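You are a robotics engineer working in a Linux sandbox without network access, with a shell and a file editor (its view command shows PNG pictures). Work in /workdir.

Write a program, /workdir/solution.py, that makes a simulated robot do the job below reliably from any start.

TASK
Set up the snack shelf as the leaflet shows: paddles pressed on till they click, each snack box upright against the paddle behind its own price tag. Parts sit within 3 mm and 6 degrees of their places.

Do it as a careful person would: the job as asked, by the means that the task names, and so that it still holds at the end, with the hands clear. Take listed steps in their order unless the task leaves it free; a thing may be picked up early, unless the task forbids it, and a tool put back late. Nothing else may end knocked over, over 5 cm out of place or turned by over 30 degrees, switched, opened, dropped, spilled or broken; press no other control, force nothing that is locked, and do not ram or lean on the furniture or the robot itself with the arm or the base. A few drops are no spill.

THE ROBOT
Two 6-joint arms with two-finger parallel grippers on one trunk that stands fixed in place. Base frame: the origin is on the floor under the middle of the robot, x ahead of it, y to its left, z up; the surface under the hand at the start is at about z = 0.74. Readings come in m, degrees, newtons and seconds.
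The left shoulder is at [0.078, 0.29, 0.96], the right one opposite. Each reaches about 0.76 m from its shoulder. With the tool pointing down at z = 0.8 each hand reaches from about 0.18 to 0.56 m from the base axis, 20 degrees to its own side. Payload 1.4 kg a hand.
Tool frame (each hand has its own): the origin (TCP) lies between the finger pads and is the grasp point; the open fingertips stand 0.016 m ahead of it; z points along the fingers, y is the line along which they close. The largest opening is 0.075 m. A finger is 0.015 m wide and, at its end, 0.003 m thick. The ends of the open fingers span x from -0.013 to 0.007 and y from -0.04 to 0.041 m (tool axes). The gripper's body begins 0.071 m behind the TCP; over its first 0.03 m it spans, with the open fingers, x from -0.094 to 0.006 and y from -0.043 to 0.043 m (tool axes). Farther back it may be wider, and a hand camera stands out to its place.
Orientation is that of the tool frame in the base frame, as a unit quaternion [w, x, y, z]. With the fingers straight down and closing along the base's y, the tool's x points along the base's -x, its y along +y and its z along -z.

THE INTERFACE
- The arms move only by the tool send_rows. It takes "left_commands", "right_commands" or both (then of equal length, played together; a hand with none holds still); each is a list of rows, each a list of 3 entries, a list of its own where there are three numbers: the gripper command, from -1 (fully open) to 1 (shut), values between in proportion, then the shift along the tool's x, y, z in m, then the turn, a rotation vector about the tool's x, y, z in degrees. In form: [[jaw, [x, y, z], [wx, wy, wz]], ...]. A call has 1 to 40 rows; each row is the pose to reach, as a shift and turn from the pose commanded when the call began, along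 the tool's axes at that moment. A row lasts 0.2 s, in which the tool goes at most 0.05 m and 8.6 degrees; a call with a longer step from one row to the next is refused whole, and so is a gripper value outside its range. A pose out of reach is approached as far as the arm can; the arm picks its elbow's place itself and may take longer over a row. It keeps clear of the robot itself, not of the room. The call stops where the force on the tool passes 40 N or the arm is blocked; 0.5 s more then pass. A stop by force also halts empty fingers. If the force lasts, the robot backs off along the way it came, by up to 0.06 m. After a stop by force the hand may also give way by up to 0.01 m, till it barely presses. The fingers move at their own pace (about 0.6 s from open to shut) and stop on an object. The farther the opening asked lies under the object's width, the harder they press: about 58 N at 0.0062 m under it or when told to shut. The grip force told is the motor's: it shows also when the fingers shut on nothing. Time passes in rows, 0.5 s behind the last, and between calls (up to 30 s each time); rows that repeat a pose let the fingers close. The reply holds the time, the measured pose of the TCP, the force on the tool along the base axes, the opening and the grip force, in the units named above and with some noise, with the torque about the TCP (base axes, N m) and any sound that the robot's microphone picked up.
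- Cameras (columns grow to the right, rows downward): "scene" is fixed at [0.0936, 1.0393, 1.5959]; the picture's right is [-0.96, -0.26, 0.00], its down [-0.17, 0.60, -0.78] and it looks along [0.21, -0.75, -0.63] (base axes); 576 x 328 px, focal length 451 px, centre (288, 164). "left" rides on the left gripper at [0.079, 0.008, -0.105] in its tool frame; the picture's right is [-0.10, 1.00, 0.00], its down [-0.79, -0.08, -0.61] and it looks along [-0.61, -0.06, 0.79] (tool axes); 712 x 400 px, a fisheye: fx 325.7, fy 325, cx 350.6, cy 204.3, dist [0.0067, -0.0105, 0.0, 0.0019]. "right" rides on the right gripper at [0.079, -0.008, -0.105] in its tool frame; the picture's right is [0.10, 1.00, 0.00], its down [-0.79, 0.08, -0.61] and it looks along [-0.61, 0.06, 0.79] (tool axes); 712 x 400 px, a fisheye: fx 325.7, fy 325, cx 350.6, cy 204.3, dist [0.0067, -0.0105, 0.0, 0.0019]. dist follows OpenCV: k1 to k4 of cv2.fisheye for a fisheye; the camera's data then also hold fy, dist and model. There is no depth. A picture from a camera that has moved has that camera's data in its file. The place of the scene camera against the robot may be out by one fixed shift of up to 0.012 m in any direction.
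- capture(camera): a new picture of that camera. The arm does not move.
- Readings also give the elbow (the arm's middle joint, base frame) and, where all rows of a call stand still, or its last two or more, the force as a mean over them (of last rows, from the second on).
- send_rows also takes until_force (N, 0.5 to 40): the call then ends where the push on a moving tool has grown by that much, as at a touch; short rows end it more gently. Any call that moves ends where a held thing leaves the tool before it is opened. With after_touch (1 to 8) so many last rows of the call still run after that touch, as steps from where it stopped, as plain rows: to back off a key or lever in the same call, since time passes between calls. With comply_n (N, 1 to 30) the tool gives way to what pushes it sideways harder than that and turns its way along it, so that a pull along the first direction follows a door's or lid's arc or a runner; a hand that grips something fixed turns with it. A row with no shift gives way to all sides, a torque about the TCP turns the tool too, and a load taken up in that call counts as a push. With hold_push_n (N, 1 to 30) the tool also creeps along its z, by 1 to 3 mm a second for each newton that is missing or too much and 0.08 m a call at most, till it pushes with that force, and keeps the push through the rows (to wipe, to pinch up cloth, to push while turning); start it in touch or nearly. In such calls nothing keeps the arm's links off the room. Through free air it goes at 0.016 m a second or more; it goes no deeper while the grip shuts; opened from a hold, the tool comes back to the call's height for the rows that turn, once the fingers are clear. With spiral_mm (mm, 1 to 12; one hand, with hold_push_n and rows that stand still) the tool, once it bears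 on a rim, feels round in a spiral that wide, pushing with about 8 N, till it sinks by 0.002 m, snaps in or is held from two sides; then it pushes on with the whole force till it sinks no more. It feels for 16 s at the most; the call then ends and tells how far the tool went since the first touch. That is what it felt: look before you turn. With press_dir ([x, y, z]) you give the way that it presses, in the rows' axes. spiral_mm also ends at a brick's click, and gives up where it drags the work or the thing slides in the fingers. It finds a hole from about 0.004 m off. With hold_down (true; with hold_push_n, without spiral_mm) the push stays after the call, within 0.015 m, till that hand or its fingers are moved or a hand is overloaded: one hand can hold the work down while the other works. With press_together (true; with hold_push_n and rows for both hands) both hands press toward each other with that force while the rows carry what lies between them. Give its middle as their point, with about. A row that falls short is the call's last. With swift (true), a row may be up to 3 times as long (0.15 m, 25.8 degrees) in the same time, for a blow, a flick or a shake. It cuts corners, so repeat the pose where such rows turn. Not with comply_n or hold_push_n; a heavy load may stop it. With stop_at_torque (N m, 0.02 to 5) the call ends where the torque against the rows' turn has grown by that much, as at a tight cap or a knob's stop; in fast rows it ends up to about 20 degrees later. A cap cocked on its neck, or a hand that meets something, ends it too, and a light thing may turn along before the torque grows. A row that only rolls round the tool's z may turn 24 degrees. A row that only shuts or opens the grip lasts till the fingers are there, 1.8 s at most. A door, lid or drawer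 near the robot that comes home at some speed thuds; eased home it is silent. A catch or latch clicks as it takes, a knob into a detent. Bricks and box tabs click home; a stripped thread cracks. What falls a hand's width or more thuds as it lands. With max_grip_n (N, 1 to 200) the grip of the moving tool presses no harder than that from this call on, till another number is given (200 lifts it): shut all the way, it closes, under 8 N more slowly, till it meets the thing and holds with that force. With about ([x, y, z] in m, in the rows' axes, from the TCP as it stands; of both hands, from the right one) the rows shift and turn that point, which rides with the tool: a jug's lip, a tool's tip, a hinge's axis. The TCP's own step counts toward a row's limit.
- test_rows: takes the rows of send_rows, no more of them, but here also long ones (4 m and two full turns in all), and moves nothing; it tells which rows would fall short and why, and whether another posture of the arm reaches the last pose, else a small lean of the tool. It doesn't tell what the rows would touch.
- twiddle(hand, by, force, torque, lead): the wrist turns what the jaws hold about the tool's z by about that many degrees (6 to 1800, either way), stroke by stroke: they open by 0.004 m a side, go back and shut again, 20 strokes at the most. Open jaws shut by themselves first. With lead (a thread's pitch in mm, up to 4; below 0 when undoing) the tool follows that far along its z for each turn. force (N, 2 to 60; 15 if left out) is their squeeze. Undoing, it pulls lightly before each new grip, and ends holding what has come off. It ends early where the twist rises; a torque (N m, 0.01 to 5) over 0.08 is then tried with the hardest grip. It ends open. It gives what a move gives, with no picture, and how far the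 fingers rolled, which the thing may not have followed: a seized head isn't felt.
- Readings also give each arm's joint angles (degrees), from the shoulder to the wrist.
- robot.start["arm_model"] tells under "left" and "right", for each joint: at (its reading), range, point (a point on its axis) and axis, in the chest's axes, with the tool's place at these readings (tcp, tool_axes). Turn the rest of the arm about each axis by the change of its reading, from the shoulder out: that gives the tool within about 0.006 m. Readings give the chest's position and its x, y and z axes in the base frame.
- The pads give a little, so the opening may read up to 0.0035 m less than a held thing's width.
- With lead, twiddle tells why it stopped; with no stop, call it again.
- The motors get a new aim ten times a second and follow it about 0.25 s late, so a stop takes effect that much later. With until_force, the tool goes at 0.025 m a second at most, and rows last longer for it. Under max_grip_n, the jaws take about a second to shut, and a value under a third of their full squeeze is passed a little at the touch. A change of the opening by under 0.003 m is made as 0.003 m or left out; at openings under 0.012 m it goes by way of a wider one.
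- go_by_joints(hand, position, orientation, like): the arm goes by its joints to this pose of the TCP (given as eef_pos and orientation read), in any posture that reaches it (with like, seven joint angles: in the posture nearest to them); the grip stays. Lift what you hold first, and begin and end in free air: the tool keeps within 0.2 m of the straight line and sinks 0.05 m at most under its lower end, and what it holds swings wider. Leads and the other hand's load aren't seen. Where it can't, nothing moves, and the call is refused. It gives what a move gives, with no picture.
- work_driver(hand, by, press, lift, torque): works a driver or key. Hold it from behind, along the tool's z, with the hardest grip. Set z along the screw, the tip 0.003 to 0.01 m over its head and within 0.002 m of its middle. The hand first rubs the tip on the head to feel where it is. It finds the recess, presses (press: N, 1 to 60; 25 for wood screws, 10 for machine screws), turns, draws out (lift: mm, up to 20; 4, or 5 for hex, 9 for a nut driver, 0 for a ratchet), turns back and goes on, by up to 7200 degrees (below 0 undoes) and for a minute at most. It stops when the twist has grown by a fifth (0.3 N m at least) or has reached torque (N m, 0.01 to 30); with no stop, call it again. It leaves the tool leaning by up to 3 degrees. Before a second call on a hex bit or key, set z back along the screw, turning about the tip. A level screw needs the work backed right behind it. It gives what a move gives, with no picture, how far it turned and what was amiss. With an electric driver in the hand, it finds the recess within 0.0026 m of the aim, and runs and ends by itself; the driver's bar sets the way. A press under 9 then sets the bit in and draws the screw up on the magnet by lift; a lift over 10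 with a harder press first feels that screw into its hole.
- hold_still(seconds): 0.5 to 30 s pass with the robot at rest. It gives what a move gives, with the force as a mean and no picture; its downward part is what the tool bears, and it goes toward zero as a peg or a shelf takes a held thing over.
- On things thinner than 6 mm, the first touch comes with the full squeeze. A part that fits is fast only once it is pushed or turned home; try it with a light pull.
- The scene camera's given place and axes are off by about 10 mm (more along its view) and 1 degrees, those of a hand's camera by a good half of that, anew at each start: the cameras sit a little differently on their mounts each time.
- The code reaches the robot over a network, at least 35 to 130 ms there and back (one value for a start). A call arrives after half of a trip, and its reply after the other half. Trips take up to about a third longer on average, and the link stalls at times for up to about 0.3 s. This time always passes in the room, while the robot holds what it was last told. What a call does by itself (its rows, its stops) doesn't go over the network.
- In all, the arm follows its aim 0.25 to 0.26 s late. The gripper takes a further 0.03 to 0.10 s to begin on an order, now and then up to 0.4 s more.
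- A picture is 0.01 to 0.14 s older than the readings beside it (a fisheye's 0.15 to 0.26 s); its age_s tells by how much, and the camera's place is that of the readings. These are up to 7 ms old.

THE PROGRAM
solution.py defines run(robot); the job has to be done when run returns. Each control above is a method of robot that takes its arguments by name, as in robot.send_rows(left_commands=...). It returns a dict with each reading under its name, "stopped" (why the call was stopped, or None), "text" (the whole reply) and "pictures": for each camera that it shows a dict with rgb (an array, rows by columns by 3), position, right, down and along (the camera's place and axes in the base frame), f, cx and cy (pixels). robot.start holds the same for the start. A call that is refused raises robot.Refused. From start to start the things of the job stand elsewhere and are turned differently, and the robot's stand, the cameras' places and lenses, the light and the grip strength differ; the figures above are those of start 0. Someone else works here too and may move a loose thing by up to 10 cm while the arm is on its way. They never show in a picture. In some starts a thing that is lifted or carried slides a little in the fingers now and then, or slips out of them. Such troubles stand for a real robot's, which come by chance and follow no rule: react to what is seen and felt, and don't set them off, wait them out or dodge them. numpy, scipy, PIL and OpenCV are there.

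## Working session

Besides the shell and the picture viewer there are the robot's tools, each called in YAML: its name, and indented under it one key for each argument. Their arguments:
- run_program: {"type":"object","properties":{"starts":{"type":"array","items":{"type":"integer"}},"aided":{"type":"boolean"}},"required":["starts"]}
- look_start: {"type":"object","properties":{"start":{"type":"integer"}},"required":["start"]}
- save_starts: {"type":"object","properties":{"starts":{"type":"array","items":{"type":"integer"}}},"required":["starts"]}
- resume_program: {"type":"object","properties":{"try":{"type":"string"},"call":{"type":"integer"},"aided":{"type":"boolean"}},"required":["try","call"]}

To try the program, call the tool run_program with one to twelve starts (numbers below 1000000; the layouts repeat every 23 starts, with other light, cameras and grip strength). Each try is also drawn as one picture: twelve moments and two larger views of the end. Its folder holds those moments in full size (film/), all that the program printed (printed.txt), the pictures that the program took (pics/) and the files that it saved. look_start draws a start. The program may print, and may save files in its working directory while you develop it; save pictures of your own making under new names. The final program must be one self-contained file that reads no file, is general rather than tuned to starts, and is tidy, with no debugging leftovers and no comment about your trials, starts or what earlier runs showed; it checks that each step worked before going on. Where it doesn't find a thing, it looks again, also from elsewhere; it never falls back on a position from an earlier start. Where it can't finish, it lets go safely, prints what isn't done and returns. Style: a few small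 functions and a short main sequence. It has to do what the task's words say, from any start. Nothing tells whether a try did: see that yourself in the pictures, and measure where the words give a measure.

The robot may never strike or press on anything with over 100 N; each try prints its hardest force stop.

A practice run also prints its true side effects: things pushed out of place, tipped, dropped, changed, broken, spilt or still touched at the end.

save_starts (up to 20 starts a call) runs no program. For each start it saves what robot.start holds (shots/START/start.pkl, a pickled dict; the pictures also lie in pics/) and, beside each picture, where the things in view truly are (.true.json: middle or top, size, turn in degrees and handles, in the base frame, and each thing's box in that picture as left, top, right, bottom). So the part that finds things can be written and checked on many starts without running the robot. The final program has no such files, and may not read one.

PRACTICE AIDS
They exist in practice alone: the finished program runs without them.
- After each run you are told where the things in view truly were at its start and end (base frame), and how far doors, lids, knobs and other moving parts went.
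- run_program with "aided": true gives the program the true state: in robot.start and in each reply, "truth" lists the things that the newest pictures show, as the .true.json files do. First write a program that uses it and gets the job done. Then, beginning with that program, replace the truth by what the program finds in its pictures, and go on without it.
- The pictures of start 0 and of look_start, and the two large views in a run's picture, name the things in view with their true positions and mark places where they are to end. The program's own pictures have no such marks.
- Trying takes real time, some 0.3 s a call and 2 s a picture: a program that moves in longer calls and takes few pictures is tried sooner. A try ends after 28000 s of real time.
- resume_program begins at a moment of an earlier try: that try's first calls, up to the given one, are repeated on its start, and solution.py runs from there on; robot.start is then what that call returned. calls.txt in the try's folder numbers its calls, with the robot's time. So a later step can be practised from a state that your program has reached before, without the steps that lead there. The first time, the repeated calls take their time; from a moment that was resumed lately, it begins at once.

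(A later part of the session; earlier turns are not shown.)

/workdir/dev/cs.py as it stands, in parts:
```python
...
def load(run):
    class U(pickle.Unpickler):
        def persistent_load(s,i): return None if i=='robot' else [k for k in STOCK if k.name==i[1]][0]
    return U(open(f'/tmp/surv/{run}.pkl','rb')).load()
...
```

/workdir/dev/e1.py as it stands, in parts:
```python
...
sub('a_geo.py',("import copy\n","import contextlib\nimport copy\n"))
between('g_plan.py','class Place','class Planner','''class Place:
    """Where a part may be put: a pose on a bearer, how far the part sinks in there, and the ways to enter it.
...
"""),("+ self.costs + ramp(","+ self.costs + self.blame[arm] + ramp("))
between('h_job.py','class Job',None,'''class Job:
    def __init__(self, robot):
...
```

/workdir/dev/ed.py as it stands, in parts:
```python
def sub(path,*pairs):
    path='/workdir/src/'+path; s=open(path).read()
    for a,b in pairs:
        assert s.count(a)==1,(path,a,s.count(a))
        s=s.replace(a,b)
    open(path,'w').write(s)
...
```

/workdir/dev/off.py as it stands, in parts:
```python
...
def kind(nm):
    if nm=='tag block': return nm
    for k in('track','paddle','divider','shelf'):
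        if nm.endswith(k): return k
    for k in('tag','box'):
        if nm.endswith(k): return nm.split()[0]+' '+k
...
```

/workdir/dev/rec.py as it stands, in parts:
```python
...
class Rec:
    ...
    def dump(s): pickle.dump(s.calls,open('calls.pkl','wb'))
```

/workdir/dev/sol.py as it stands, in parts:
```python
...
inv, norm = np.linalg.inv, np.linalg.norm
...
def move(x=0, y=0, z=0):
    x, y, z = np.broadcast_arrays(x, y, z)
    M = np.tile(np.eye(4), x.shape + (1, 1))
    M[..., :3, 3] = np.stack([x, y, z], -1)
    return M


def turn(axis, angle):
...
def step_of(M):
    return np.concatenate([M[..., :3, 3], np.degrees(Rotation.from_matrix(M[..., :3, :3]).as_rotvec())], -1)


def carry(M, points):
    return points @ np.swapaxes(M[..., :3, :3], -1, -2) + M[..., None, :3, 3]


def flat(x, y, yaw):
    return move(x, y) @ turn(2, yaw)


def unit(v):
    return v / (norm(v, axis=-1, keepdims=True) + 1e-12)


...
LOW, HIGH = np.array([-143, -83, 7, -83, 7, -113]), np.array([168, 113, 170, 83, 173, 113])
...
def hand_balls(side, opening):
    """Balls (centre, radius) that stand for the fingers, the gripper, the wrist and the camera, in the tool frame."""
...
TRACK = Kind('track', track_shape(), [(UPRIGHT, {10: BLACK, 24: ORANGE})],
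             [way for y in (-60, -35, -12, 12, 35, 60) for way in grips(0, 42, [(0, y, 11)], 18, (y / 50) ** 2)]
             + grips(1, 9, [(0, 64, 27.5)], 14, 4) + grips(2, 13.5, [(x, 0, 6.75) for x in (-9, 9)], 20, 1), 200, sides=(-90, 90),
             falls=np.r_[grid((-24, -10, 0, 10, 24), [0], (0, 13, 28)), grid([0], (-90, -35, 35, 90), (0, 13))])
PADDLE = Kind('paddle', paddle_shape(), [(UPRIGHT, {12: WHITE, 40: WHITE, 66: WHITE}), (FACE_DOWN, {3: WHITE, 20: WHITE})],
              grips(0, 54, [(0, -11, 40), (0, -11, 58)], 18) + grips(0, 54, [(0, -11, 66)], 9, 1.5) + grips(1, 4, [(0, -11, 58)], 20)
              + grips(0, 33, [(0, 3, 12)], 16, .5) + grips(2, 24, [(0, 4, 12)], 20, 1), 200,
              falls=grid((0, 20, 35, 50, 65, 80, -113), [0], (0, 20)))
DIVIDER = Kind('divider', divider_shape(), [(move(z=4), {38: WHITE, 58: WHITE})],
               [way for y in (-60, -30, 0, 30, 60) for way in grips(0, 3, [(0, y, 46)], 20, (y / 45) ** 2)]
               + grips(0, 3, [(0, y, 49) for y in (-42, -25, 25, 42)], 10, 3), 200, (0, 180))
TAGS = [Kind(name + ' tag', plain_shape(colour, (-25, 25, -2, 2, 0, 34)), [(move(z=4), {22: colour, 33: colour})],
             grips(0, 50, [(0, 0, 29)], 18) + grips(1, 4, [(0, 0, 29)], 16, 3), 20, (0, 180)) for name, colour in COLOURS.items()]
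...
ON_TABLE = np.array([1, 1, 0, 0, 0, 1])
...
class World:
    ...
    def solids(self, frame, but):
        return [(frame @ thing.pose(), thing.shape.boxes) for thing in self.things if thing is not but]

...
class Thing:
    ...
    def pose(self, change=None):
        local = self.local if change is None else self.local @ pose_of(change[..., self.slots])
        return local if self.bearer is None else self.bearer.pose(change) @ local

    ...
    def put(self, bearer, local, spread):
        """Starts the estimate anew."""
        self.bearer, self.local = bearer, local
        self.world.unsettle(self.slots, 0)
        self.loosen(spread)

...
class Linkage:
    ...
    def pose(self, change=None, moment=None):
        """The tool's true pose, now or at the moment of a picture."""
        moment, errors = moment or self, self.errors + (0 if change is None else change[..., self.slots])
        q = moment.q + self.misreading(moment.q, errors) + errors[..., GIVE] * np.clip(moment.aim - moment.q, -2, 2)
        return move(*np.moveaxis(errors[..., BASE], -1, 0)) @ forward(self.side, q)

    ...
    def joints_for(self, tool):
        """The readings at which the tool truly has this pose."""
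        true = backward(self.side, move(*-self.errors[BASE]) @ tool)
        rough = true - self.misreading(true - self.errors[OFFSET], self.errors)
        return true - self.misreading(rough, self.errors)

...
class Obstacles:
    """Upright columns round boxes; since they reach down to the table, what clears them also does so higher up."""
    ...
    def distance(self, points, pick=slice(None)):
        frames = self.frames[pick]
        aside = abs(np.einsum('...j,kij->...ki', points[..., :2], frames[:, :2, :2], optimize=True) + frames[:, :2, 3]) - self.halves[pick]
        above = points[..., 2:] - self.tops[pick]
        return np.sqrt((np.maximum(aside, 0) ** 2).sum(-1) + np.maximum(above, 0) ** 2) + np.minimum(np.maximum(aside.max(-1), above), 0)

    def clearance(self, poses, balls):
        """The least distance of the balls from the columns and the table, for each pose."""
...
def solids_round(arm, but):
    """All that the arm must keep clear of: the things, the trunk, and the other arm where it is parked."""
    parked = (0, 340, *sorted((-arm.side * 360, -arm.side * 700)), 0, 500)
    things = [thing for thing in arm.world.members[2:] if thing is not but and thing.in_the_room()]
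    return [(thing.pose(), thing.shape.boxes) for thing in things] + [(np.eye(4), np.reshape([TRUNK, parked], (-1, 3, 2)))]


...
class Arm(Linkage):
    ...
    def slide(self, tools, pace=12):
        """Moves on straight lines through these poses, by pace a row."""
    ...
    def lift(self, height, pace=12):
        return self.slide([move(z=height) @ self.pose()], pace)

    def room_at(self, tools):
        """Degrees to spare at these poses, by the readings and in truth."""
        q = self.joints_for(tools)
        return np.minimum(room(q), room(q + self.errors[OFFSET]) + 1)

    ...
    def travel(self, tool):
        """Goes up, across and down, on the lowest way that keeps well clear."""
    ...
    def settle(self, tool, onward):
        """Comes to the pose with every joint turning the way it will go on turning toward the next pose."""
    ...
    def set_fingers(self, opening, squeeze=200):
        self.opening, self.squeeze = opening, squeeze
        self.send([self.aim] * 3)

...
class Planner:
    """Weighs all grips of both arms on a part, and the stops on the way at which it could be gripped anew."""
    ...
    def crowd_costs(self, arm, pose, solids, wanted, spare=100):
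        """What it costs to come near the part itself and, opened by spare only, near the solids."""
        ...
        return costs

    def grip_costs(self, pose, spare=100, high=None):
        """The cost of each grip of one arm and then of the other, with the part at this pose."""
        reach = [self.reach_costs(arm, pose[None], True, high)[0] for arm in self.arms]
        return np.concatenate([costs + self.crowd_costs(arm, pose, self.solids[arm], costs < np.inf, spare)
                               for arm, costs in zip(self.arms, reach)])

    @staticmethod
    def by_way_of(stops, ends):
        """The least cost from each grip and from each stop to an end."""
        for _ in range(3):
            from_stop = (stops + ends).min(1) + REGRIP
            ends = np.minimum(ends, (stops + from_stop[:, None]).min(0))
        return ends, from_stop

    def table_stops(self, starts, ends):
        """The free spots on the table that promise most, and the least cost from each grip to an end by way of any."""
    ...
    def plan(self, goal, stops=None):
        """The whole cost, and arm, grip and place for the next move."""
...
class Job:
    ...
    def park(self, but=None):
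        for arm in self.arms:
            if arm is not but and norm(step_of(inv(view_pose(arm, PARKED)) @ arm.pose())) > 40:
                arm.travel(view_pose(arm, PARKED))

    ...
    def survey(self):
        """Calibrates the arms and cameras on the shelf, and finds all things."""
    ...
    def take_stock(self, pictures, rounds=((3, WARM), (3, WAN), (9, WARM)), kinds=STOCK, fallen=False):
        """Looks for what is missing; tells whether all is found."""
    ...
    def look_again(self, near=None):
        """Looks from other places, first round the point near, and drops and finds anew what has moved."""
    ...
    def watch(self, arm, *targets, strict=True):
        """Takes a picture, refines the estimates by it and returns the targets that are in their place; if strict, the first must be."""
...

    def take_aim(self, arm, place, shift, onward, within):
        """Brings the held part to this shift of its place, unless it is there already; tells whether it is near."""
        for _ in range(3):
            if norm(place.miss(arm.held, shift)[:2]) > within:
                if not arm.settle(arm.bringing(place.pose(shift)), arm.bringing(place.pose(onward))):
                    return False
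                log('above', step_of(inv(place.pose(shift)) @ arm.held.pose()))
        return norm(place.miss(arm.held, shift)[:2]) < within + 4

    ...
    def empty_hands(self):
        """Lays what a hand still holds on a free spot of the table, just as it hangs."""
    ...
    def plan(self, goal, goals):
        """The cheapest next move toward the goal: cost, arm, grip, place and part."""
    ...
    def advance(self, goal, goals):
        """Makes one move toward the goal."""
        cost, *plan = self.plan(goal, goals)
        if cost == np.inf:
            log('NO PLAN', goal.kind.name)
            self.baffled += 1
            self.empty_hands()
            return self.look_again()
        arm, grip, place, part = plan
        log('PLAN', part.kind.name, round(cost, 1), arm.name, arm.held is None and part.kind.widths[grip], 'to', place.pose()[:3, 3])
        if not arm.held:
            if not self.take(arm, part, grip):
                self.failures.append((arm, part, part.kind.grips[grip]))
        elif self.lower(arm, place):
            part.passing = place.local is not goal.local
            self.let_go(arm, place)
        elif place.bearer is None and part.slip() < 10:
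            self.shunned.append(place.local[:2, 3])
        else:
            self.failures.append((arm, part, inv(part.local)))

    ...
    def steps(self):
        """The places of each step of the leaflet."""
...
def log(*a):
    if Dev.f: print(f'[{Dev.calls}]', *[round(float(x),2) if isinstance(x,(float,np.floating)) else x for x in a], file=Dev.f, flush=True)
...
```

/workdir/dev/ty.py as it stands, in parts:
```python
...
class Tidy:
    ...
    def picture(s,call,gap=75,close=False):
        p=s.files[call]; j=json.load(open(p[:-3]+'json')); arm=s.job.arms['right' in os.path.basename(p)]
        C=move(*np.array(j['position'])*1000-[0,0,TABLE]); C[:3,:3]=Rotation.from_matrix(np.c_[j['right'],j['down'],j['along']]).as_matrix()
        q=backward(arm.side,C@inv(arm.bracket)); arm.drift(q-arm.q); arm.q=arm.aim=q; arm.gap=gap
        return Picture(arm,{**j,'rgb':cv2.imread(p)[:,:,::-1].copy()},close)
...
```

```bash
cd /workdir; cat > /tmp/t.py <<'EOF'
from ty import *
import sol,sys
sol.log=lambda *a: None
T=Tidy('058_start237'); P=T.survey(True); job=T.job; S=job.steps(); w=job.world; del P
for t,g in zip(job.stock[TRACK],S[0]): t.put(g.bearer,g.local,np.ones(6)*.35)
pads=sorted(job.stock[PADDLE],key=lambda t:t.pose()[0,3]); print([step_of(t.pose()) for t in pads])
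for t,g in zip(pads[:2],(S[1][0],S[1][2])): t.put(g.bearer,g.local,np.ones(6)*.35); t.latched=True
p=pads[2]; p.known=False
ps=[T.picture(c) for c in T.files if 273<=c<=287]
print(job.take_stock(ps),p.pose()[:3,3],carry(p.pose(),p.shape.points).mean(0)); print(p.pose())
pl=Planner(job.arms,p,[],[]); arm=job.arms[1]
tools=p.pose()@pl.grips; tilt=np.degrees(np.arccos(np.clip(-tools[:,2,2],-1,1))); room_=arm.room_at(tools); crowd=pl.crowd_costs(arm,p.pose(),pl.solids[arm],tilt<89)
for i in np.argsort(-np.where(crowd<np.inf,room_,-1e3))[:10]: print(i,pl.widths[i],'tilt %.0f room %.1f above %.1f crowd %.1f'%(tilt[i],room_[i],arm.room_at((move(z=45)@tools[i])[None])[0],crowd[i]),arm.joints_for(tools[i]),tools[i,:3,3])
print(job.plan(S[1][1],S[1])[0]); print(LOW,HIGH)
pickle.dump((p.local,arm.errors),open('/tmp/p237.pkl','wb'))
EOF
time dev/py /tmp/t.py; sed -n 60,118p src/a_geo.py
```

```text
[array([ 518.3, -392.4,   13. ,   35.6,  106. ,  105.9]), array([ 586.6, -226.2,   -0. ,    0. ,    0. ,  -72.7]), array([ 647.7, -298.9,   13. ,   40.6,  101.9,  101.9])]
True [ 730.  -278.3   13. ] [ 751.4 -254.7    7.5]
[[  -0.7    0.     0.7  730. ]
 [   0.7    0.     0.7 -278.3]
 [   0.     1.    -0.    13. ]
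 [   0.     0.     0.     1. ]]
521 24 tilt 52 room -6.1 above -6.1 crowd 0.0 [  9.8  90.2  13.9  37.7 129.1  40.4] [ 734.2 -266.    23.5]
437 33 tilt 52 room -6.1 above -6.1 crowd 0.5 [ -4.9  90.3  13.9  38.   50.5 -36.1] [ 734.6 -273.2   22.5]
522 24 tilt 45 room -6.1 above -6.1 crowd 0.0 [  8.4  88.4  13.8  45.9 123.5  43.2] [ 734.9 -266.6   24.1]
438 33 tilt 45 room -6.1 above -6.1 crowd 0.5 [ -3.4  88.5  13.8  46.2  56.2 -38.9] [ 735.2 -272.6   23.1]
523 24 tilt 37 room -6.1 above -6.1 crowd 0.0 [  6.9  87.   13.8  53.1 117.7  45. ] [ 735.6 -267.2   24.6]
439 33 tilt 37 room -6.1 above -6.1 crowd 0.5 [ -2.   87.1  13.8  53.3  62.  -40.7] [ 735.8 -271.9   23.6]
524 24 tilt 30 room -6.1 above -6.1 crowd 0.0 [  5.4  86.2  13.8  59.5 112.   46. ] [ 736.3 -267.9   24.9]
440 33 tilt 30 room -6.1 above -6.1 crowd 0.3 [ -0.5  86.2  13.8  59.6  67.8 -41.7] [ 736.5 -271.1   23.9]
525 24 tilt 22 room -6.1 above -6.1 crowd 0.0 [  4.   85.7  13.7  65.3 106.2  46.4] [ 737.1 -268.6   25.2]
441 33 tilt 22 room -6.1 above -6.1 crowd 0.2 [  1.   85.8  13.7  65.4  73.6 -42. ] [ 737.2 -270.3   24.2]
inf
[-143  -83    7  -83    7 -113] [168 113 170  83 173 113]

def ramp(value, low, high):
    return np.clip((value - low) / (high - low), 0, 1)


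def grid(*axes):
    return np.array(list(itertools.product(*axes)), float)


# ---------------------------------------------------------------- kinematics

LOW, HIGH = np.array([-143, -83, 7, -83, 7, -113]), np.array([168, 113, 170, 83, 173, 113])
DOWN = turn(1, 180)


def links(side, q):
    """The frames of shoulder, elbow, wrist and tool at joint angles q."""
    q = np.moveaxis(q, -1, 0)
    shoulder = move(60, 300 * side, 220) @ turn(2, -side * q[0]) @ move(20) @ turn(1, q[1])
    elbow = shoulder @ move(z=264) @ turn(1, q[2] - 90)
    wrist = elbow @ move(245, 0, 60) @ turn(1, q[3] - 90)
    tool = wrist @ move(z=-74) @ turn(0, side * (q[4] - 90)) @ turn(2, side * q[5]) @ move(-44, 0, -166.3) @ DOWN
    return shoulder, elbow, wrist, tool


def forward(side, q):
    return links(side, q)[3]


def backward(side, M):
    """Joint angles for the tool pose M; out of reach the arm comes out stretched."""
    x, z = M[..., :3, 0], M[..., :3, 2]
    centre = M[..., :3, 3] - 166.3 * z - 44 * x - [60, 300 * side, 220]
    out = unit(centre * [1, 1, 0])
    across = np.cross([0, 0, 1], out)
    dip = np.arctan2((z * out).sum(-1), z[..., 2]) % (2 * np.pi)
    axis = out * np.cos(dip)[..., None] - np.sin(dip)[..., None] * [0, 0, 1]
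    swing = np.arcsin(np.clip((z * across).sum(-1), -1, 1))
    roll = np.arctan2((x * np.cross(z, axis)).sum(-1), (x * axis).sum(-1))
    r, h = (centre * out).sum(-1) - 20 - 74 * np.sin(dip), centre[..., 2] - 74 * np.cos(dip)
    upper, fore = 264, np.hypot(245, 60)
    bend = np.arccos(np.clip((r * r + h * h - upper ** 2 - fore ** 2) / (2 * upper * fore), -1, 1))
    shoulder = np.arctan2(r, h) - np.arctan2(fore * np.sin(bend), upper + fore * np.cos(bend))
    elbow = bend + np.arctan2(60, 245)
    heading = np.arctan2(out[..., 1], out[..., 0])
    return np.degrees(np.stack([-side * heading, shoulder, elbow, dip - shoulder - elbow,
                                np.pi / 2 + side * swing, -side * roll], -1))


def room(q):
    """Degrees left to the nearest joint limit or to the stretched arm."""
    return np.minimum(np.minimum(q - LOW, HIGH - q).min(-1), np.minimum((q[..., 2] - 26) / 2, 80 - q[..., 3]))


def tool_at(point, yaw=0, pitch=0):
    """The tool at point, leaning by pitch from straight down toward the heading yaw."""
    return move(*point) @ turn(2, yaw) @ turn(1, -pitch) @ DOWN


real	1m0.018s
user	0m57.715s
sys	0m0.471s
```

```bash
cd /workdir; cat > /tmp/e.py <<'EOF'
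from ed import *
sub('g_plan.py',('''    @staticmethod
    def by_way_of(stops, ends):''','''    def haul(self, arm):
        """For a part that no square grip reaches: a grip from askew and a free way over the table toward the arm, if there are any."""
        pose, balls, others = self.part.pose(), hand_balls(arm.side, 75), Obstacles(self.solids[arm])
        if self.grip_costs(pose).min() < np.inf:
            return None
        pivots = move(*(pose @ self.grips @ move(2, 0, 8))[:, :3, 3].T)
        tools = np.concatenate([pivots @ turn(2, skew) @ inv(pivots) @ pose @ self.grips for skew in (-40, -20, 20, 40)])
        tools = tools[(arm.room_at(tools) > 2) & (tools[:, 2, 2] < -.3)]
        for length in (90, 60, 30) * bool(len(tools)):
            pull = move(*length * unit([60, 300 * arm.side, pose[2, 3]] - pose[:3, 3]))
            clear = np.minimum(Obstacles(solids_round(arm, None)).clearance(tools, balls), others.clearance(pull @ tools, balls))
            if clear.max() > 2 and others.distance(carry(pull @ pose, self.part.shape.points)).min() > 15:
                return inv(pose) @ tools[np.minimum(clear, arm.room_at(tools)).argmax()], pull

    @staticmethod
    def by_way_of(stops, ends):'''))
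sub('h_job.py',('''    def take_aim(self, arm, place''','''    def draw_nearer(self, part):
        """Draws a part that lies out of reach over the table toward the arm on its side."""
        arm = max(self.arms, key=lambda arm: arm.side * part.pose()[1, 3])
        haul = Planner(self.arms, part, [], []).haul(arm)
        if haul:
            grip, pull = haul
            depth = carry(part.pose(), part.shape.corners)[..., 2].max() - (part.pose() @ grip)[2, 3] + 20
            self.park(arm)
            arm.opening = 75
            arm.travel(move(z=depth + 30) @ part.pose() @ grip)
            self.watch(arm, part)
            arm.settle(move(z=depth) @ part.pose() @ grip, part.pose() @ grip)
            self.watch(arm, part)
            arm.slide([part.pose() @ grip], 8)
            arm.set_fingers(0, part.kind.force)
            log('HAUL', step_of(inv(part.pose() @ grip) @ arm.pose()), arm.gap)
            arm.slide([move(z=1) @ pull @ arm.pose()], 6)
            part.put(None, pull @ part.local, ON_TABLE * 3)
            arm.set_fingers(75)
            arm.lift(depth + 30, 8)

    def take_aim(self, arm, place'''),
('''            self.empty_hands()
            return self.look_again()''','''            self.empty_hands()
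            for part in self.stock[goal.kind]:
                if part.known and part.bearer is None and part.kind not in (DIVIDER, *TAGS):
                    self.draw_nearer(part)
            return self.look_again()'''))
EOF
dev/py /tmp/e.py
cat > /tmp/t.py <<'EOF'
from ty import *
import sol,sys
sol.log=lambda *a: None
T=Tidy('058_start237'); P=T.survey(True); job=T.job; S=job.steps(); w=job.world; del P
for t,g in zip(job.stock[TRACK],S[0]): t.put(g.bearer,g.local,np.ones(6)*.35)
pads=sorted(job.stock[PADDLE],key=lambda t:t.pose()[0,3])
for t,g in zip(pads[:2],(S[1][0],S[1][2])): t.put(g.bearer,g.local,np.ones(6)*.35); t.latched=True
p=pads[2]; L=pickle.load(open('/tmp/p237.pkl','rb'))[0]; arm=job.arms[1]
for name,M in [('as is',L),('+20',move(20)@L),('+40',move(40)@L),('+70',move(70)@L)]+[(f'up {x} {y}',flat(x,-280,y)) for x in (770,800) for y in (45,135)]:
    p.local=M; t0=time.process_time(); pl=Planner(job.arms,p,[],[]); h=pl.haul(arm); print(name,'start',pl.grip_costs(p.pose()).min().round(1),end=' ')
    if h:
        tool=p.pose()@h[0]; print('tilt %.0f'%np.degrees(np.arccos(-tool[2,2])),tool[:3,3],arm.joints_for(tool),'room',arm.room_at(tool[None]),'pull',h[1][:3,3],end=' ')
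        p.local=h[1]@p.local; print('then',job.plan(S[1][1],S[1])[0],end='')
    print()
EOF
time dev/py /tmp/t.py; cat dev/x10.py; cat dev/tail.py
```

```text
as is start inf tilt 52 [ 732.9 -270.1   22.5] [ 1.5 75.5 47.2  5.3 85.1 -1.4] room [10.6] pull [-90.   -2.9   0. ] then 21.88879189131893
+20 start inf 
+40 start inf 
+70 start inf 
up 770 45 start inf tilt 68 [ 771.2 -287.2   70.9] [  2.4  74.4  49.7 -11.1  97.    5.3] room [11.9] pull [-90.   -2.5   0. ] then 10.226737080045632
up 770 135 start inf tilt 68 [ 771.2 -272.8   70.9] [  1.5  74.3  50.  -11.4  86.8   1.1] room [12.] pull [-90.   -2.5   0. ] then 5.244756338782439
up 800 45 start inf 
up 800 135 start inf 
def run(robot):
    rng=np.random.default_rng(int(abs(robot.start['left_eef_pos'][0])*1e4+abs(robot.start['right_eef_pos'][1])*1e5))
    job=Job(Count(robot)); Dev.limit=520; Dev.secs=2000
    plain=Job.come_over; left=[int(rng.integers(0,2))]
    def come_over(self,arm,place,high,low,targets):
        if place.kind is PADDLE and place.bearer is not None:
            left[0]-=1
            if left[0]==-1:
                u=rng.uniform(.0,1); there=arm.bringing(place.pose(move(z=rng.uniform(75,100))))
                q=arm.joints_along(there)*u+(1-u)*arm.joints_along(move(z=max(0,there[2,3]-arm.pose()[2,3]))@arm.pose())
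                arm.travel(arm.poses_at(q)); log('text DROP',step_of(inv(self.shelf.pose())@arm.held.pose()))
                arm.set_fingers(75); arm.set_fingers(0); arm.check_grip()
        return plain(self,arm,place,high,low,targets)
    Job.come_over=come_over
    try:
        job.survey(); S=job.steps(); part=job.stock[TRACK][int(rng.integers(3))]
        for _ in range(3000):
            spot=flat(rng.uniform(240,560),rng.uniform(-150,450),rng.uniform(0,360)); stand=TRACK.stands[1+int(rng.integers(2))]
            if Obstacles(job.world.solids(np.eye(4),part)).distance(carry(spot@stand,TRACK.shape.points)*[1,1,0]).min()>20:
                goal=Place(TRACK,None,spot,[straight_down(0)],ON_TABLE,(12,12,9),stand)
                if Planner(job.arms,part,[],[]).plan(goal)[0]<45: break
        for _ in range(10):
            c,arm,grip,place=Planner(job.arms,part,job.failures,job.shunned).plan(goal)
            log('text LAY',round(c),arm.name,arm.held is None and TRACK.widths[grip],place.pose()[:3,3],place.pose()[2,:3])
            if not arm.held:
                if not job.take(arm,part,grip): job.failures.append((arm,part,TRACK.grips[grip]))
            elif job.lower(arm,place):
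                job.let_go(arm,place)
                if place.local is goal.local: break
            else: job.shunned.append(place.local[:2,3])
        log('text FORGET'); near=part.pose()[:2,3]; part.known=False; part.put(None,np.eye(4),np.ones(6)); job.failures.clear(); job.look_again(near)
        job.fill(S[0]) or job.fill(S[1]); job.empty_hands(); job.park(); print([len(job.empty(g)) for g in S[:2]])
    except Cut: print('CUT')


# ================================================================ DEV
import pickle, time, os
np.set_printoptions(precision=1, suppress=True, linewidth=190)
class Dev: w=1; limit=900; secs=3000; t0=None; calls=0; pic=None; fits=[]; n=0; obs=[]; f=None; truth=None
def yaw_of(M): return np.degrees(np.arctan2(M[..., 1, 0], M[..., 0, 0]))
def log(*a):
    if Dev.f: print(f'[{Dev.calls}]', *[round(float(x),2) if isinstance(x,(float,np.floating)) else x for x in a], file=Dev.f, flush=True)
def force(arm): return np.array(arm.reply[arm.name+'_wrist_force']), [l for l in arm.reply['text'].split('\n') if 'sound' in l.lower() or 'click' in l]
def overlay(p,fits):
    im=cv2.resize(p.rgb,None,fx=2,fy=2,interpolation=cv2.INTER_CUBIC)
    for F in fits:
        if hasattr(F,'matched'):
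            for u,m in zip(p.project(carry(F.pose,F.edge[0])),F.matched): cv2.circle(im,tuple(np.round((u+.5)*32-8).astype(int).tolist()),16,(0,255,0) if m else (255,0,0),-1,cv2.LINE_AA,4)
    return im
def note(p,t,F):
    if not Dev.f: return
    if p is not Dev.pic: Dev.pic,Dev.fits=p,[]
    Dev.fits.append(F); cv2.imwrite(f'o{Dev.calls:04}.jpg',overlay(p,Dev.fits)[:,:,::-1],[1,80])
    log('    fit',t.kind.name,f'{F.support:.2f} n{F.amount:.0f} s{F.surprise:.1f}')
    pickle.dump((Dev.calls,t.kind.name,t.bearer is p.arm,p.arm.name,p.gap,p.arm.mount(),p.arm.table_colour,p.focal,p.centre,p.dist,F.guess,F.doubt,F.others,F.pose,F.support),open('obs.pkl','ab'))
def show_stock(job,pictures):
    if not Dev.f: return
    for k,ts in job.stock.items():
        for t in ts: log('STOCK',k.name,*((t.pose()[:3,3],round(yaw_of(t.pose())),np.array(t.note)*100) if t in job.world.things else ['MISSING']))
    for a in job.arms: log('ERR',a.errors[OFFSET],a.errors[SAG],a.errors[GIVE],a.errors[BASE],a.errors[MOUNT])
class P(pickle.Pickler):
    def persistent_id(s,o): return 'robot' if isinstance(o,Count) else ('kind',o.name) if isinstance(o,Kind) and o in STOCK else None
def checkpoint(*state):
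    if not Dev.f: return
    for a in state[0].arms: a.reply={k:v for k,v in a.reply.items() if k!='pictures'}
    P(open(f'c{Dev.calls:04}.pkl','wb')).dump(state); log('CHECKPOINT')
def recall(path,robot):
    class U(pickle.Unpickler):
        def persistent_load(s,i): return robot if i=='robot' else [k for k in STOCK if k.name==i[1]][0]
        def find_class(s,m,n): return globals()[n] if n in globals() and not m.startswith('numpy') else super().find_class(m,n)
    Dev.calls=int(path[-8:-4]); return U(open(path,'rb')).load()
class Cut(BaseException): pass
class Count:
    def __init__(s,r): s._r,s.start,s.Refused=r,r.start,r.Refused; Dev.f=open('log.txt','w'); pickle.dump(r.start,open('start.pkl','wb'))
    def __getattr__(s,n):
        def g(**k):
            Dev.t0=Dev.t0 or time.time()
            if Dev.calls>=Dev.limit or time.time()-Dev.t0>Dev.secs: log('CUT OFF'); raise Cut()
            Dev.calls+=1; r=getattr(s._r,n)(**k); Dev.truth=r.get('truth') or Dev.truth
            pickle.dump((Dev.calls,n,{a:b for a,b in r.items() if a not in('pictures','text')},{a:b for a,b in k.items()}),open('calls.pkl','ab'))
            t=[l for l in r['text'].split('\n') if not l.startswith(('left_','right_','time_s','chest','left joints allow','right joints allow','stops so far')) and l.strip() and n!='capture']
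            if t: log('      text',' / '.join(t)[:260])
            return r
        return g
NAMES={'shelf':'shelf','track':'track','paddle':'paddle','divider':'lane divider','tag block':'tag block','rack':'rack','leaflet':'leaflet'}
def truth_of(t):
    if not Dev.truth: return None
    n=t.kind.name.split(); T=[x for x in Dev.truth if (NAMES[t.kind.name] in x['name'] and (n[0]!='shelf' or 'leaflet' not in x['name']) if t.kind.name in NAMES else n[0] in x['name'] and n[1] in x['name'])]
    c=t.shape.corners.reshape(-1,3); c=(c.min(0)+c.max(0))/2*[1,1,1]
    if t.kind is SHELF: c[2]=35
    p=carry(t.pose(),c[None])[0]; T=[x for x in T if 'centre' in x]
    if not T: return None
    x=min(T,key=lambda x:norm(np.array(x['centre'])*1000-[0,0,TABLE]-p))
    return np.r_[np.array(x['centre'])*1000-[0,0,TABLE]-p,(x['yaw']-yaw_of(t.pose())+90)%180-90,x['tilt']-np.degrees(np.arccos(np.clip(t.pose()[2,2],-1,1)))]
def compare(arm,targets):
    if not Dev.f: return
    for t in dict.fromkeys([*targets,arm.held]):
        e=truth_of(t) if t else None
        if e is not None: log('    true',t.kind.name,np.round(e).astype(int),*(['slip',round(t.slip(),1)] if t is arm.held else []))
real	0m58.766s
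user	0m56.892s
sys	0m0.384s
```

```bash
cd /workdir; ls; ls keep | tail -8; cmp solution.py keep/solution_054.py && echo same_as_054; diff -r src keep/src_054 | head -120
```

```text
dev
keep
lg
pics
rs
runs
shots
sm
solution.py
src
start0
tab.py
v
solution_046.py
solution_047.py
solution_053.py
solution_054.py
src_040
src_047
src_053
src_054
same_as_054
diff -r src/g_plan.py keep/src_054/g_plan.py
100,113d99
<     def haul(self, arm):
<         """For a part that no square grip reaches: a grip from askew and a free way over the table toward the arm, if there are any."""
<         pose, balls, others = self.part.pose(), hand_balls(arm.side, 75), Obstacles(self.solids[arm])
<         if self.grip_costs(pose).min() < np.inf:
<             return None
<         pivots = move(*(pose @ self.grips @ move(2, 0, 8))[:, :3, 3].T)
<         tools = np.concatenate([pivots @ turn(2, skew) @ inv(pivots) @ pose @ self.grips for skew in (-40, -20, 20, 40)])
<         tools = tools[(arm.room_at(tools) > 2) & (tools[:, 2, 2] < -.3)]
<         for length in (90, 60, 30) * bool(len(tools)):
<             pull = move(*length * unit([60, 300 * arm.side, pose[2, 3]] - pose[:3, 3]))
<             clear = np.minimum(Obstacles(solids_round(arm, None)).clearance(tools, balls), others.clearance(pull @ tools, balls))
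<             if clear.max() > 2 and others.distance(carry(pull @ pose, self.part.shape.points)).min() > 15:
<                 return inv(pose) @ tools[np.minimum(clear, arm.room_at(tools)).argmax()], pull
< 
diff -r src/h_job.py keep/src_054/h_job.py
282,302d281
<     def draw_nearer(self, part):
<         """Draws a part that lies out of reach over the table toward the arm on its side."""
<         arm = max(self.arms, key=lambda arm: arm.side * part.pose()[1, 3])
<         haul = Planner(self.arms, part, [], []).haul(arm)
<         if haul:
<             grip, pull = haul
<             depth = carry(part.pose(), part.shape.corners)[..., 2].max() - (part.pose() @ grip)[2, 3] + 20
<             self.park(arm)
<             arm.opening = 75
<             arm.travel(move(z=depth + 30) @ part.pose() @ grip)
<             self.watch(arm, part)
<             arm.settle(move(z=depth) @ part.pose() @ grip, part.pose() @ grip)
<             self.watch(arm, part)
<             arm.slide([part.pose() @ grip], 8)
<             arm.set_fingers(0, part.kind.force)
<             log('HAUL', step_of(inv(part.pose() @ grip) @ arm.pose()), arm.gap)
<             arm.slide([move(z=1) @ pull @ arm.pose()], 6)
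<             part.put(None, pull @ part.local, ON_TABLE * 3)
<             arm.set_fingers(75)
<             arm.lift(depth + 30, 8)
< 
428,430d406
<             for part in self.stock[goal.kind]:
<                 if part.known and part.bearer is None and part.kind not in (DIVIDER, *TAGS):
<                     self.draw_nearer(part)
```

```bash
cd /workdir; cat dev/x10.py; cat dev/build.py; cat dev/final.py
```

```text
09:31 tidy keep/solution_054.py; unaided 224..
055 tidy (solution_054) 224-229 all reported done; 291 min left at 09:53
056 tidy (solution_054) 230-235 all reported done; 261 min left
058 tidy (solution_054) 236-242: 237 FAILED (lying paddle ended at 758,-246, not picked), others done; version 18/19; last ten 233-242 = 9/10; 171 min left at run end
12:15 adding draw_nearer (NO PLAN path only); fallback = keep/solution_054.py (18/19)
def run(robot):
    rng=np.random.default_rng(int(abs(robot.start['left_eef_pos'][0])*1e4+abs(robot.start['right_eef_pos'][1])*1e5))
    job=Job(Count(robot)); Dev.limit=520; Dev.secs=2000
    plain=Job.come_over; left=[int(rng.integers(0,2))]
    def come_over(self,arm,place,high,low,targets):
        if place.kind is PADDLE and place.bearer is not None:
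            left[0]-=1
            if left[0]==-1:
                u=rng.uniform(.0,1); there=arm.bringing(place.pose(move(z=rng.uniform(75,100))))
                q=arm.joints_along(there)*u+(1-u)*arm.joints_along(move(z=max(0,there[2,3]-arm.pose()[2,3]))@arm.pose())
                arm.travel(arm.poses_at(q)); log('text DROP',step_of(inv(self.shelf.pose())@arm.held.pose()))
                arm.set_fingers(75); arm.set_fingers(0); arm.check_grip()
        return plain(self,arm,place,high,low,targets)
    Job.come_over=come_over
    try:
        job.survey(); S=job.steps(); part=job.stock[TRACK][int(rng.integers(3))]
        for _ in range(3000):
            spot=flat(rng.uniform(240,560),rng.uniform(-150,450),rng.uniform(0,360)); stand=TRACK.stands[1+int(rng.integers(2))]
            if Obstacles(job.world.solids(np.eye(4),part)).distance(carry(spot@stand,TRACK.shape.points)*[1,1,0]).min()>20:
                goal=Place(TRACK,None,spot,[straight_down(0)],ON_TABLE,(12,12,9),stand)
                if Planner(job.arms,part,[],[]).plan(goal)[0]<45: break
        for _ in range(10):
            c,arm,grip,place=Planner(job.arms,part,job.failures,job.shunned).plan(goal)
            log('text LAY',round(c),arm.name,arm.held is None and TRACK.widths[grip],place.pose()[:3,3],place.pose()[2,:3])
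            if not arm.held:
                if not job.take(arm,part,grip): job.failures.append((arm,part,TRACK.grips[grip]))
            elif job.lower(arm,place):
                job.let_go(arm,place)
                if place.local is goal.local: break
            else: job.shunned.append(place.local[:2,3])
        log('text FORGET'); near=part.pose()[:2,3]; part.known=False; part.put(None,np.eye(4),np.ones(6)); job.failures.clear(); job.look_again(near)
        job.fill(S[0]) or job.fill(S[1]); job.empty_hands(); job.park(); print([len(job.empty(g)) for g in S[:2]])
    except Cut: print('CUT')
import glob,sys,os
src=''.join(open(f).read() for f in sorted(glob.glob('/workdir/src/[a-z]_*.py')))+open('/workdir/dev/tail.py').read()
if not os.path.exists('/workdir/dev/sol.py') or open('/workdir/dev/sol.py').read()!=src: open('/workdir/dev/sol.py','w').write(src)
if __name__=='__main__': open('/workdir/solution.py','w').write("import sys; sys.path.insert(0,'/workdir/dev')\nimport sol\nfrom sol import *\n"+open(sys.argv[1]).read())
"""writes the self-contained solution.py from src/, without the dev lines"""
import glob,re,ast,sys
out=[]
for l in ''.join(open(f).read() for f in sorted(glob.glob('/workdir/src/[a-z]_*.py'))).split('\n'):
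    if l.endswith('# KEEP'): l=re.sub(r'note\(picture, thing, (.*)\)  # KEEP',r'\1',l)
    elif l.endswith('# DEV') or re.match(r'\s*(log|note|checkpoint|show_stock|compare)\(',l): continue
    out.append(l)
src='\n'.join(out); ast.parse(src)
assert not re.search(r'\b(log|note|checkpoint|show_stock|compare)\(',src.replace('np.log(','')) and 'Dev' not in src
open(sys.argv[1] if len(sys.argv)>1 else '/workdir/solution.py','w').write(src); print(len(out),'lines')
```

```bash
cd /workdir; cmp solution.py keep/solution_054.py && echo same_as_054; cat dev/tail.py | head -80; sed -n 395,470p src/h_job.py; tail -30 runs/058_start237/calls.txt
```

```text
same_as_054


# ================================================================ DEV
import pickle, time, os
np.set_printoptions(precision=1, suppress=True, linewidth=190)
class Dev: w=1; limit=900; secs=3000; t0=None; calls=0; pic=None; fits=[]; n=0; obs=[]; f=None; truth=None
def yaw_of(M): return np.degrees(np.arctan2(M[..., 1, 0], M[..., 0, 0]))
def log(*a):
    if Dev.f: print(f'[{Dev.calls}]', *[round(float(x),2) if isinstance(x,(float,np.floating)) else x for x in a], file=Dev.f, flush=True)
def force(arm): return np.array(arm.reply[arm.name+'_wrist_force']), [l for l in arm.reply['text'].split('\n') if 'sound' in l.lower() or 'click' in l]
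def overlay(p,fits):
    im=cv2.resize(p.rgb,None,fx=2,fy=2,interpolation=cv2.INTER_CUBIC)
    for F in fits:
        if hasattr(F,'matched'):
            for u,m in zip(p.project(carry(F.pose,F.edge[0])),F.matched): cv2.circle(im,tuple(np.round((u+.5)*32-8).astype(int).tolist()),16,(0,255,0) if m else (255,0,0),-1,cv2.LINE_AA,4)
    return im
def note(p,t,F):
    if not Dev.f: return
    if p is not Dev.pic: Dev.pic,Dev.fits=p,[]
    Dev.fits.append(F); cv2.imwrite(f'o{Dev.calls:04}.jpg',overlay(p,Dev.fits)[:,:,::-1],[1,80])
    log('    fit',t.kind.name,f'{F.support:.2f} n{F.amount:.0f} s{F.surprise:.1f}')
    pickle.dump((Dev.calls,t.kind.name,t.bearer is p.arm,p.arm.name,p.gap,p.arm.mount(),p.arm.table_colour,p.focal,p.centre,p.dist,F.guess,F.doubt,F.others,F.pose,F.support),open('obs.pkl','ab'))
def show_stock(job,pictures):
    if not Dev.f: return
    for k,ts in job.stock.items():
        for t in ts: log('STOCK',k.name,*((t.pose()[:3,3],round(yaw_of(t.pose())),np.array(t.note)*100) if t in job.world.things else ['MISSING']))
    for a in job.arms: log('ERR',a.errors[OFFSET],a.errors[SAG],a.errors[GIVE],a.errors[BASE],a.errors[MOUNT])
class P(pickle.Pickler):
    def persistent_id(s,o): return 'robot' if isinstance(o,Count) else ('kind',o.name) if isinstance(o,Kind) and o in STOCK else None
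def checkpoint(*state):
    if not Dev.f: return
    for a in state[0].arms: a.reply={k:v for k,v in a.reply.items() if k!='pictures'}
    P(open(f'c{Dev.calls:04}.pkl','wb')).dump(state); log('CHECKPOINT')
def recall(path,robot):
    class U(pickle.Unpickler):
        def persistent_load(s,i): return robot if i=='robot' else [k for k in STOCK if k.name==i[1]][0]
        def find_class(s,m,n): return globals()[n] if n in globals() and not m.startswith('numpy') else super().find_class(m,n)
    Dev.calls=int(path[-8:-4]); return U(open(path,'rb')).load()
class Cut(BaseException): pass
class Count:
    def __init__(s,r): s._r,s.start,s.Refused=r,r.start,r.Refused; Dev.f=open('log.txt','w'); pickle.dump(r.start,open('start.pkl','wb'))
    def __getattr__(s,n):
        def g(**k):
            Dev.t0=Dev.t0 or time.time()
            if Dev.calls>=Dev.limit or time.time()-Dev.t0>Dev.secs: log('CUT OFF'); raise Cut()
            Dev.calls+=1; r=getattr(s._r,n)(**k); Dev.truth=r.get('truth') or Dev.truth
            pickle.dump((Dev.calls,n,{a:b for a,b in r.items() if a not in('pictures','text')},{a:b for a,b in k.items()}),open('calls.pkl','ab'))
            t=[l for l in r['text'].split('\n') if not l.startswith(('left_','right_','time_s','chest','left joints allow','right joints allow','stops so far')) and l.strip() and n!='capture']
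            if t: log('      text',' / '.join(t)[:260])
            return r
        return g
NAMES={'shelf':'shelf','track':'track','paddle':'paddle','divider':'lane divider','tag block':'tag block','rack':'rack','leaflet':'leaflet'}
def truth_of(t):
    if not Dev.truth: return None
    n=t.kind.name.split(); T=[x for x in Dev.truth if (NAMES[t.kind.name] in x['name'] and (n[0]!='shelf' or 'leaflet' not in x['name']) if t.kind.name in NAMES else n[0] in x['name'] and n[1] in x['name'])]
    c=t.shape.corners.reshape(-1,3); c=(c.min(0)+c.max(0))/2*[1,1,1]
    if t.kind is SHELF: c[2]=35
    p=carry(t.pose(),c[None])[0]; T=[x for x in T if 'centre' in x]
    if not T: return None
    x=min(T,key=lambda x:norm(np.array(x['centre'])*1000-[0,0,TABLE]-p))
    return np.r_[np.array(x['centre'])*1000-[0,0,TABLE]-p,(x['yaw']-yaw_of(t.pose())+90)%180-90,x['tilt']-np.degrees(np.arccos(np.clip(t.pose()[2,2],-1,1)))]
def compare(arm,targets):
    if not Dev.f: return
    for t in dict.fromkeys([*targets,arm.held]):
        e=truth_of(t) if t else None
        if e is not None: log('    true',t.kind.name,np.round(e).astype(int),*(['slip',round(t.slip(),1)] if t is arm.held else []))
            tool = tools[Obstacles(solids_round(arm, part)).clearance(move(z=40) @ tools, balls).round().argmax()]
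            part.known = False
            with contextlib.suppress(Missing):
                arm.travel(move(z=40) @ tool)
                arm.slide([tool], 6)
            arm.held = None
            arm.set_fingers(min(75, arm.gap + 20))
            arm.lift(110, 8)

    # -------------------------------------------- the steps

    def empty(self, goals):
        return [goal for goal in goals if not any(goal.holds(part) for part in self.stock[goal.kind])]

    def plan(self, goal, goals):
        """The cheapest next move toward the goal: cost, arm, grip, place and part."""
        spare = [part for part in self.stock[goal.kind]
                 if part.located() and (part.passing or not any(other.holds(part) for other in goals))]
        in_the_way = [part for part in spare if norm((part.pose() - goal.pose())[:3, 3]) < 40]
        spare = ([part for part in spare if part.bearer in self.arms] or in_the_way or spare) * goal.bearer.located()
        slots = [other for other in goals if other is not goal
                 and all(norm((part.pose() - other.pose())[:3, 3]) > 10 for part in self.world.things)]
        stops = slots if goal.kind in (DIVIDER, *TAGS) else None
        plans = [(*Planner(self.arms, part, self.failures, self.shunned).plan(goal, stops), part) for part in spare]
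        return min(plans, key=lambda plan: plan[0], default=[np.inf])

    def advance(self, goal, goals):
        """Makes one move toward the goal."""
        cost, *plan = self.plan(goal, goals)
        if cost == np.inf:
            log('NO PLAN', goal.kind.name)
            self.baffled += 1
            self.empty_hands()
            for part in self.stock[goal.kind]:
                if part.known and part.bearer is None and part.kind not in (DIVIDER, *TAGS):
                    self.draw_nearer(part)
            return self.look_again()
        arm, grip, place, part = plan
        log('PLAN', part.kind.name, round(cost, 1), arm.name, arm.held is None and part.kind.widths[grip], 'to', place.pose()[:3, 3])
        if not arm.held:
            if not self.take(arm, part, grip):
                self.failures.append((arm, part, part.kind.grips[grip]))
        elif self.lower(arm, place):
            part.passing = place.local is not goal.local
            self.let_go(arm, place)
        elif place.bearer is None and part.slip() < 10:
            self.shunned.append(place.local[:2, 3])
        else:
            self.failures.append((arm, part, inv(part.local)))

    def fill(self, goals):
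        """Does one step of the leaflet, the hardest place first, and checks it; returns the places that are still empty."""
        goal, checked = None, False
        for _ in range(15 * len(goals)):
            checkpoint(self)
            try:
                empty = self.empty(goals)
                if empty:
                    if goal not in empty:
                        held = [arm.held.kind for arm in self.arms if arm.held]  # DEV
                        empty = [goal for goal in empty if goal.kind in held] or empty  # DEV
                        goal = max(empty, key=lambda goal: np.nan_to_num(self.plan(goal, goals)[0], posinf=0))
                    checked = False
                    self.advance(goal, goals)
                if not self.empty(goals):
                    checked = True
                    self.inspect(goals)
            except Missing as missing:
                self.search(*missing.args)
            if checked and not self.empty(goals) or self.baffled > 2:
                break
        log('STEP DONE', len(self.empty(goals)), time.process_time())
        return self.empty(goals)

    def steps(self):
        """The places of each step of the leaflet."""
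385 867.1 s send_rows
386 867.2 s capture
387 869.2 s send_rows
388 869.3 s capture
389 871.5 s send_rows
390 871.6 s capture
391 874.1 s send_rows
392 874.2 s capture
393 876.8 s send_rows
394 878.4 s send_rows
395 878.5 s capture
396 880.8 s send_rows
397 880.9 s capture
398 883.8 s send_rows
399 883.9 s capture
400 886.1 s send_rows
401 886.2 s capture
402 888.8 s send_rows
403 888.9 s capture
404 891.0 s send_rows
405 891.1 s capture
406 893.7 s send_rows
407 893.8 s capture
408 895.8 s send_rows
409 895.9 s capture
410 898.4 s send_rows
411 898.5 s capture
412 900.9 s send_rows
413 901.0 s capture
414 906.6 s send_rows
```

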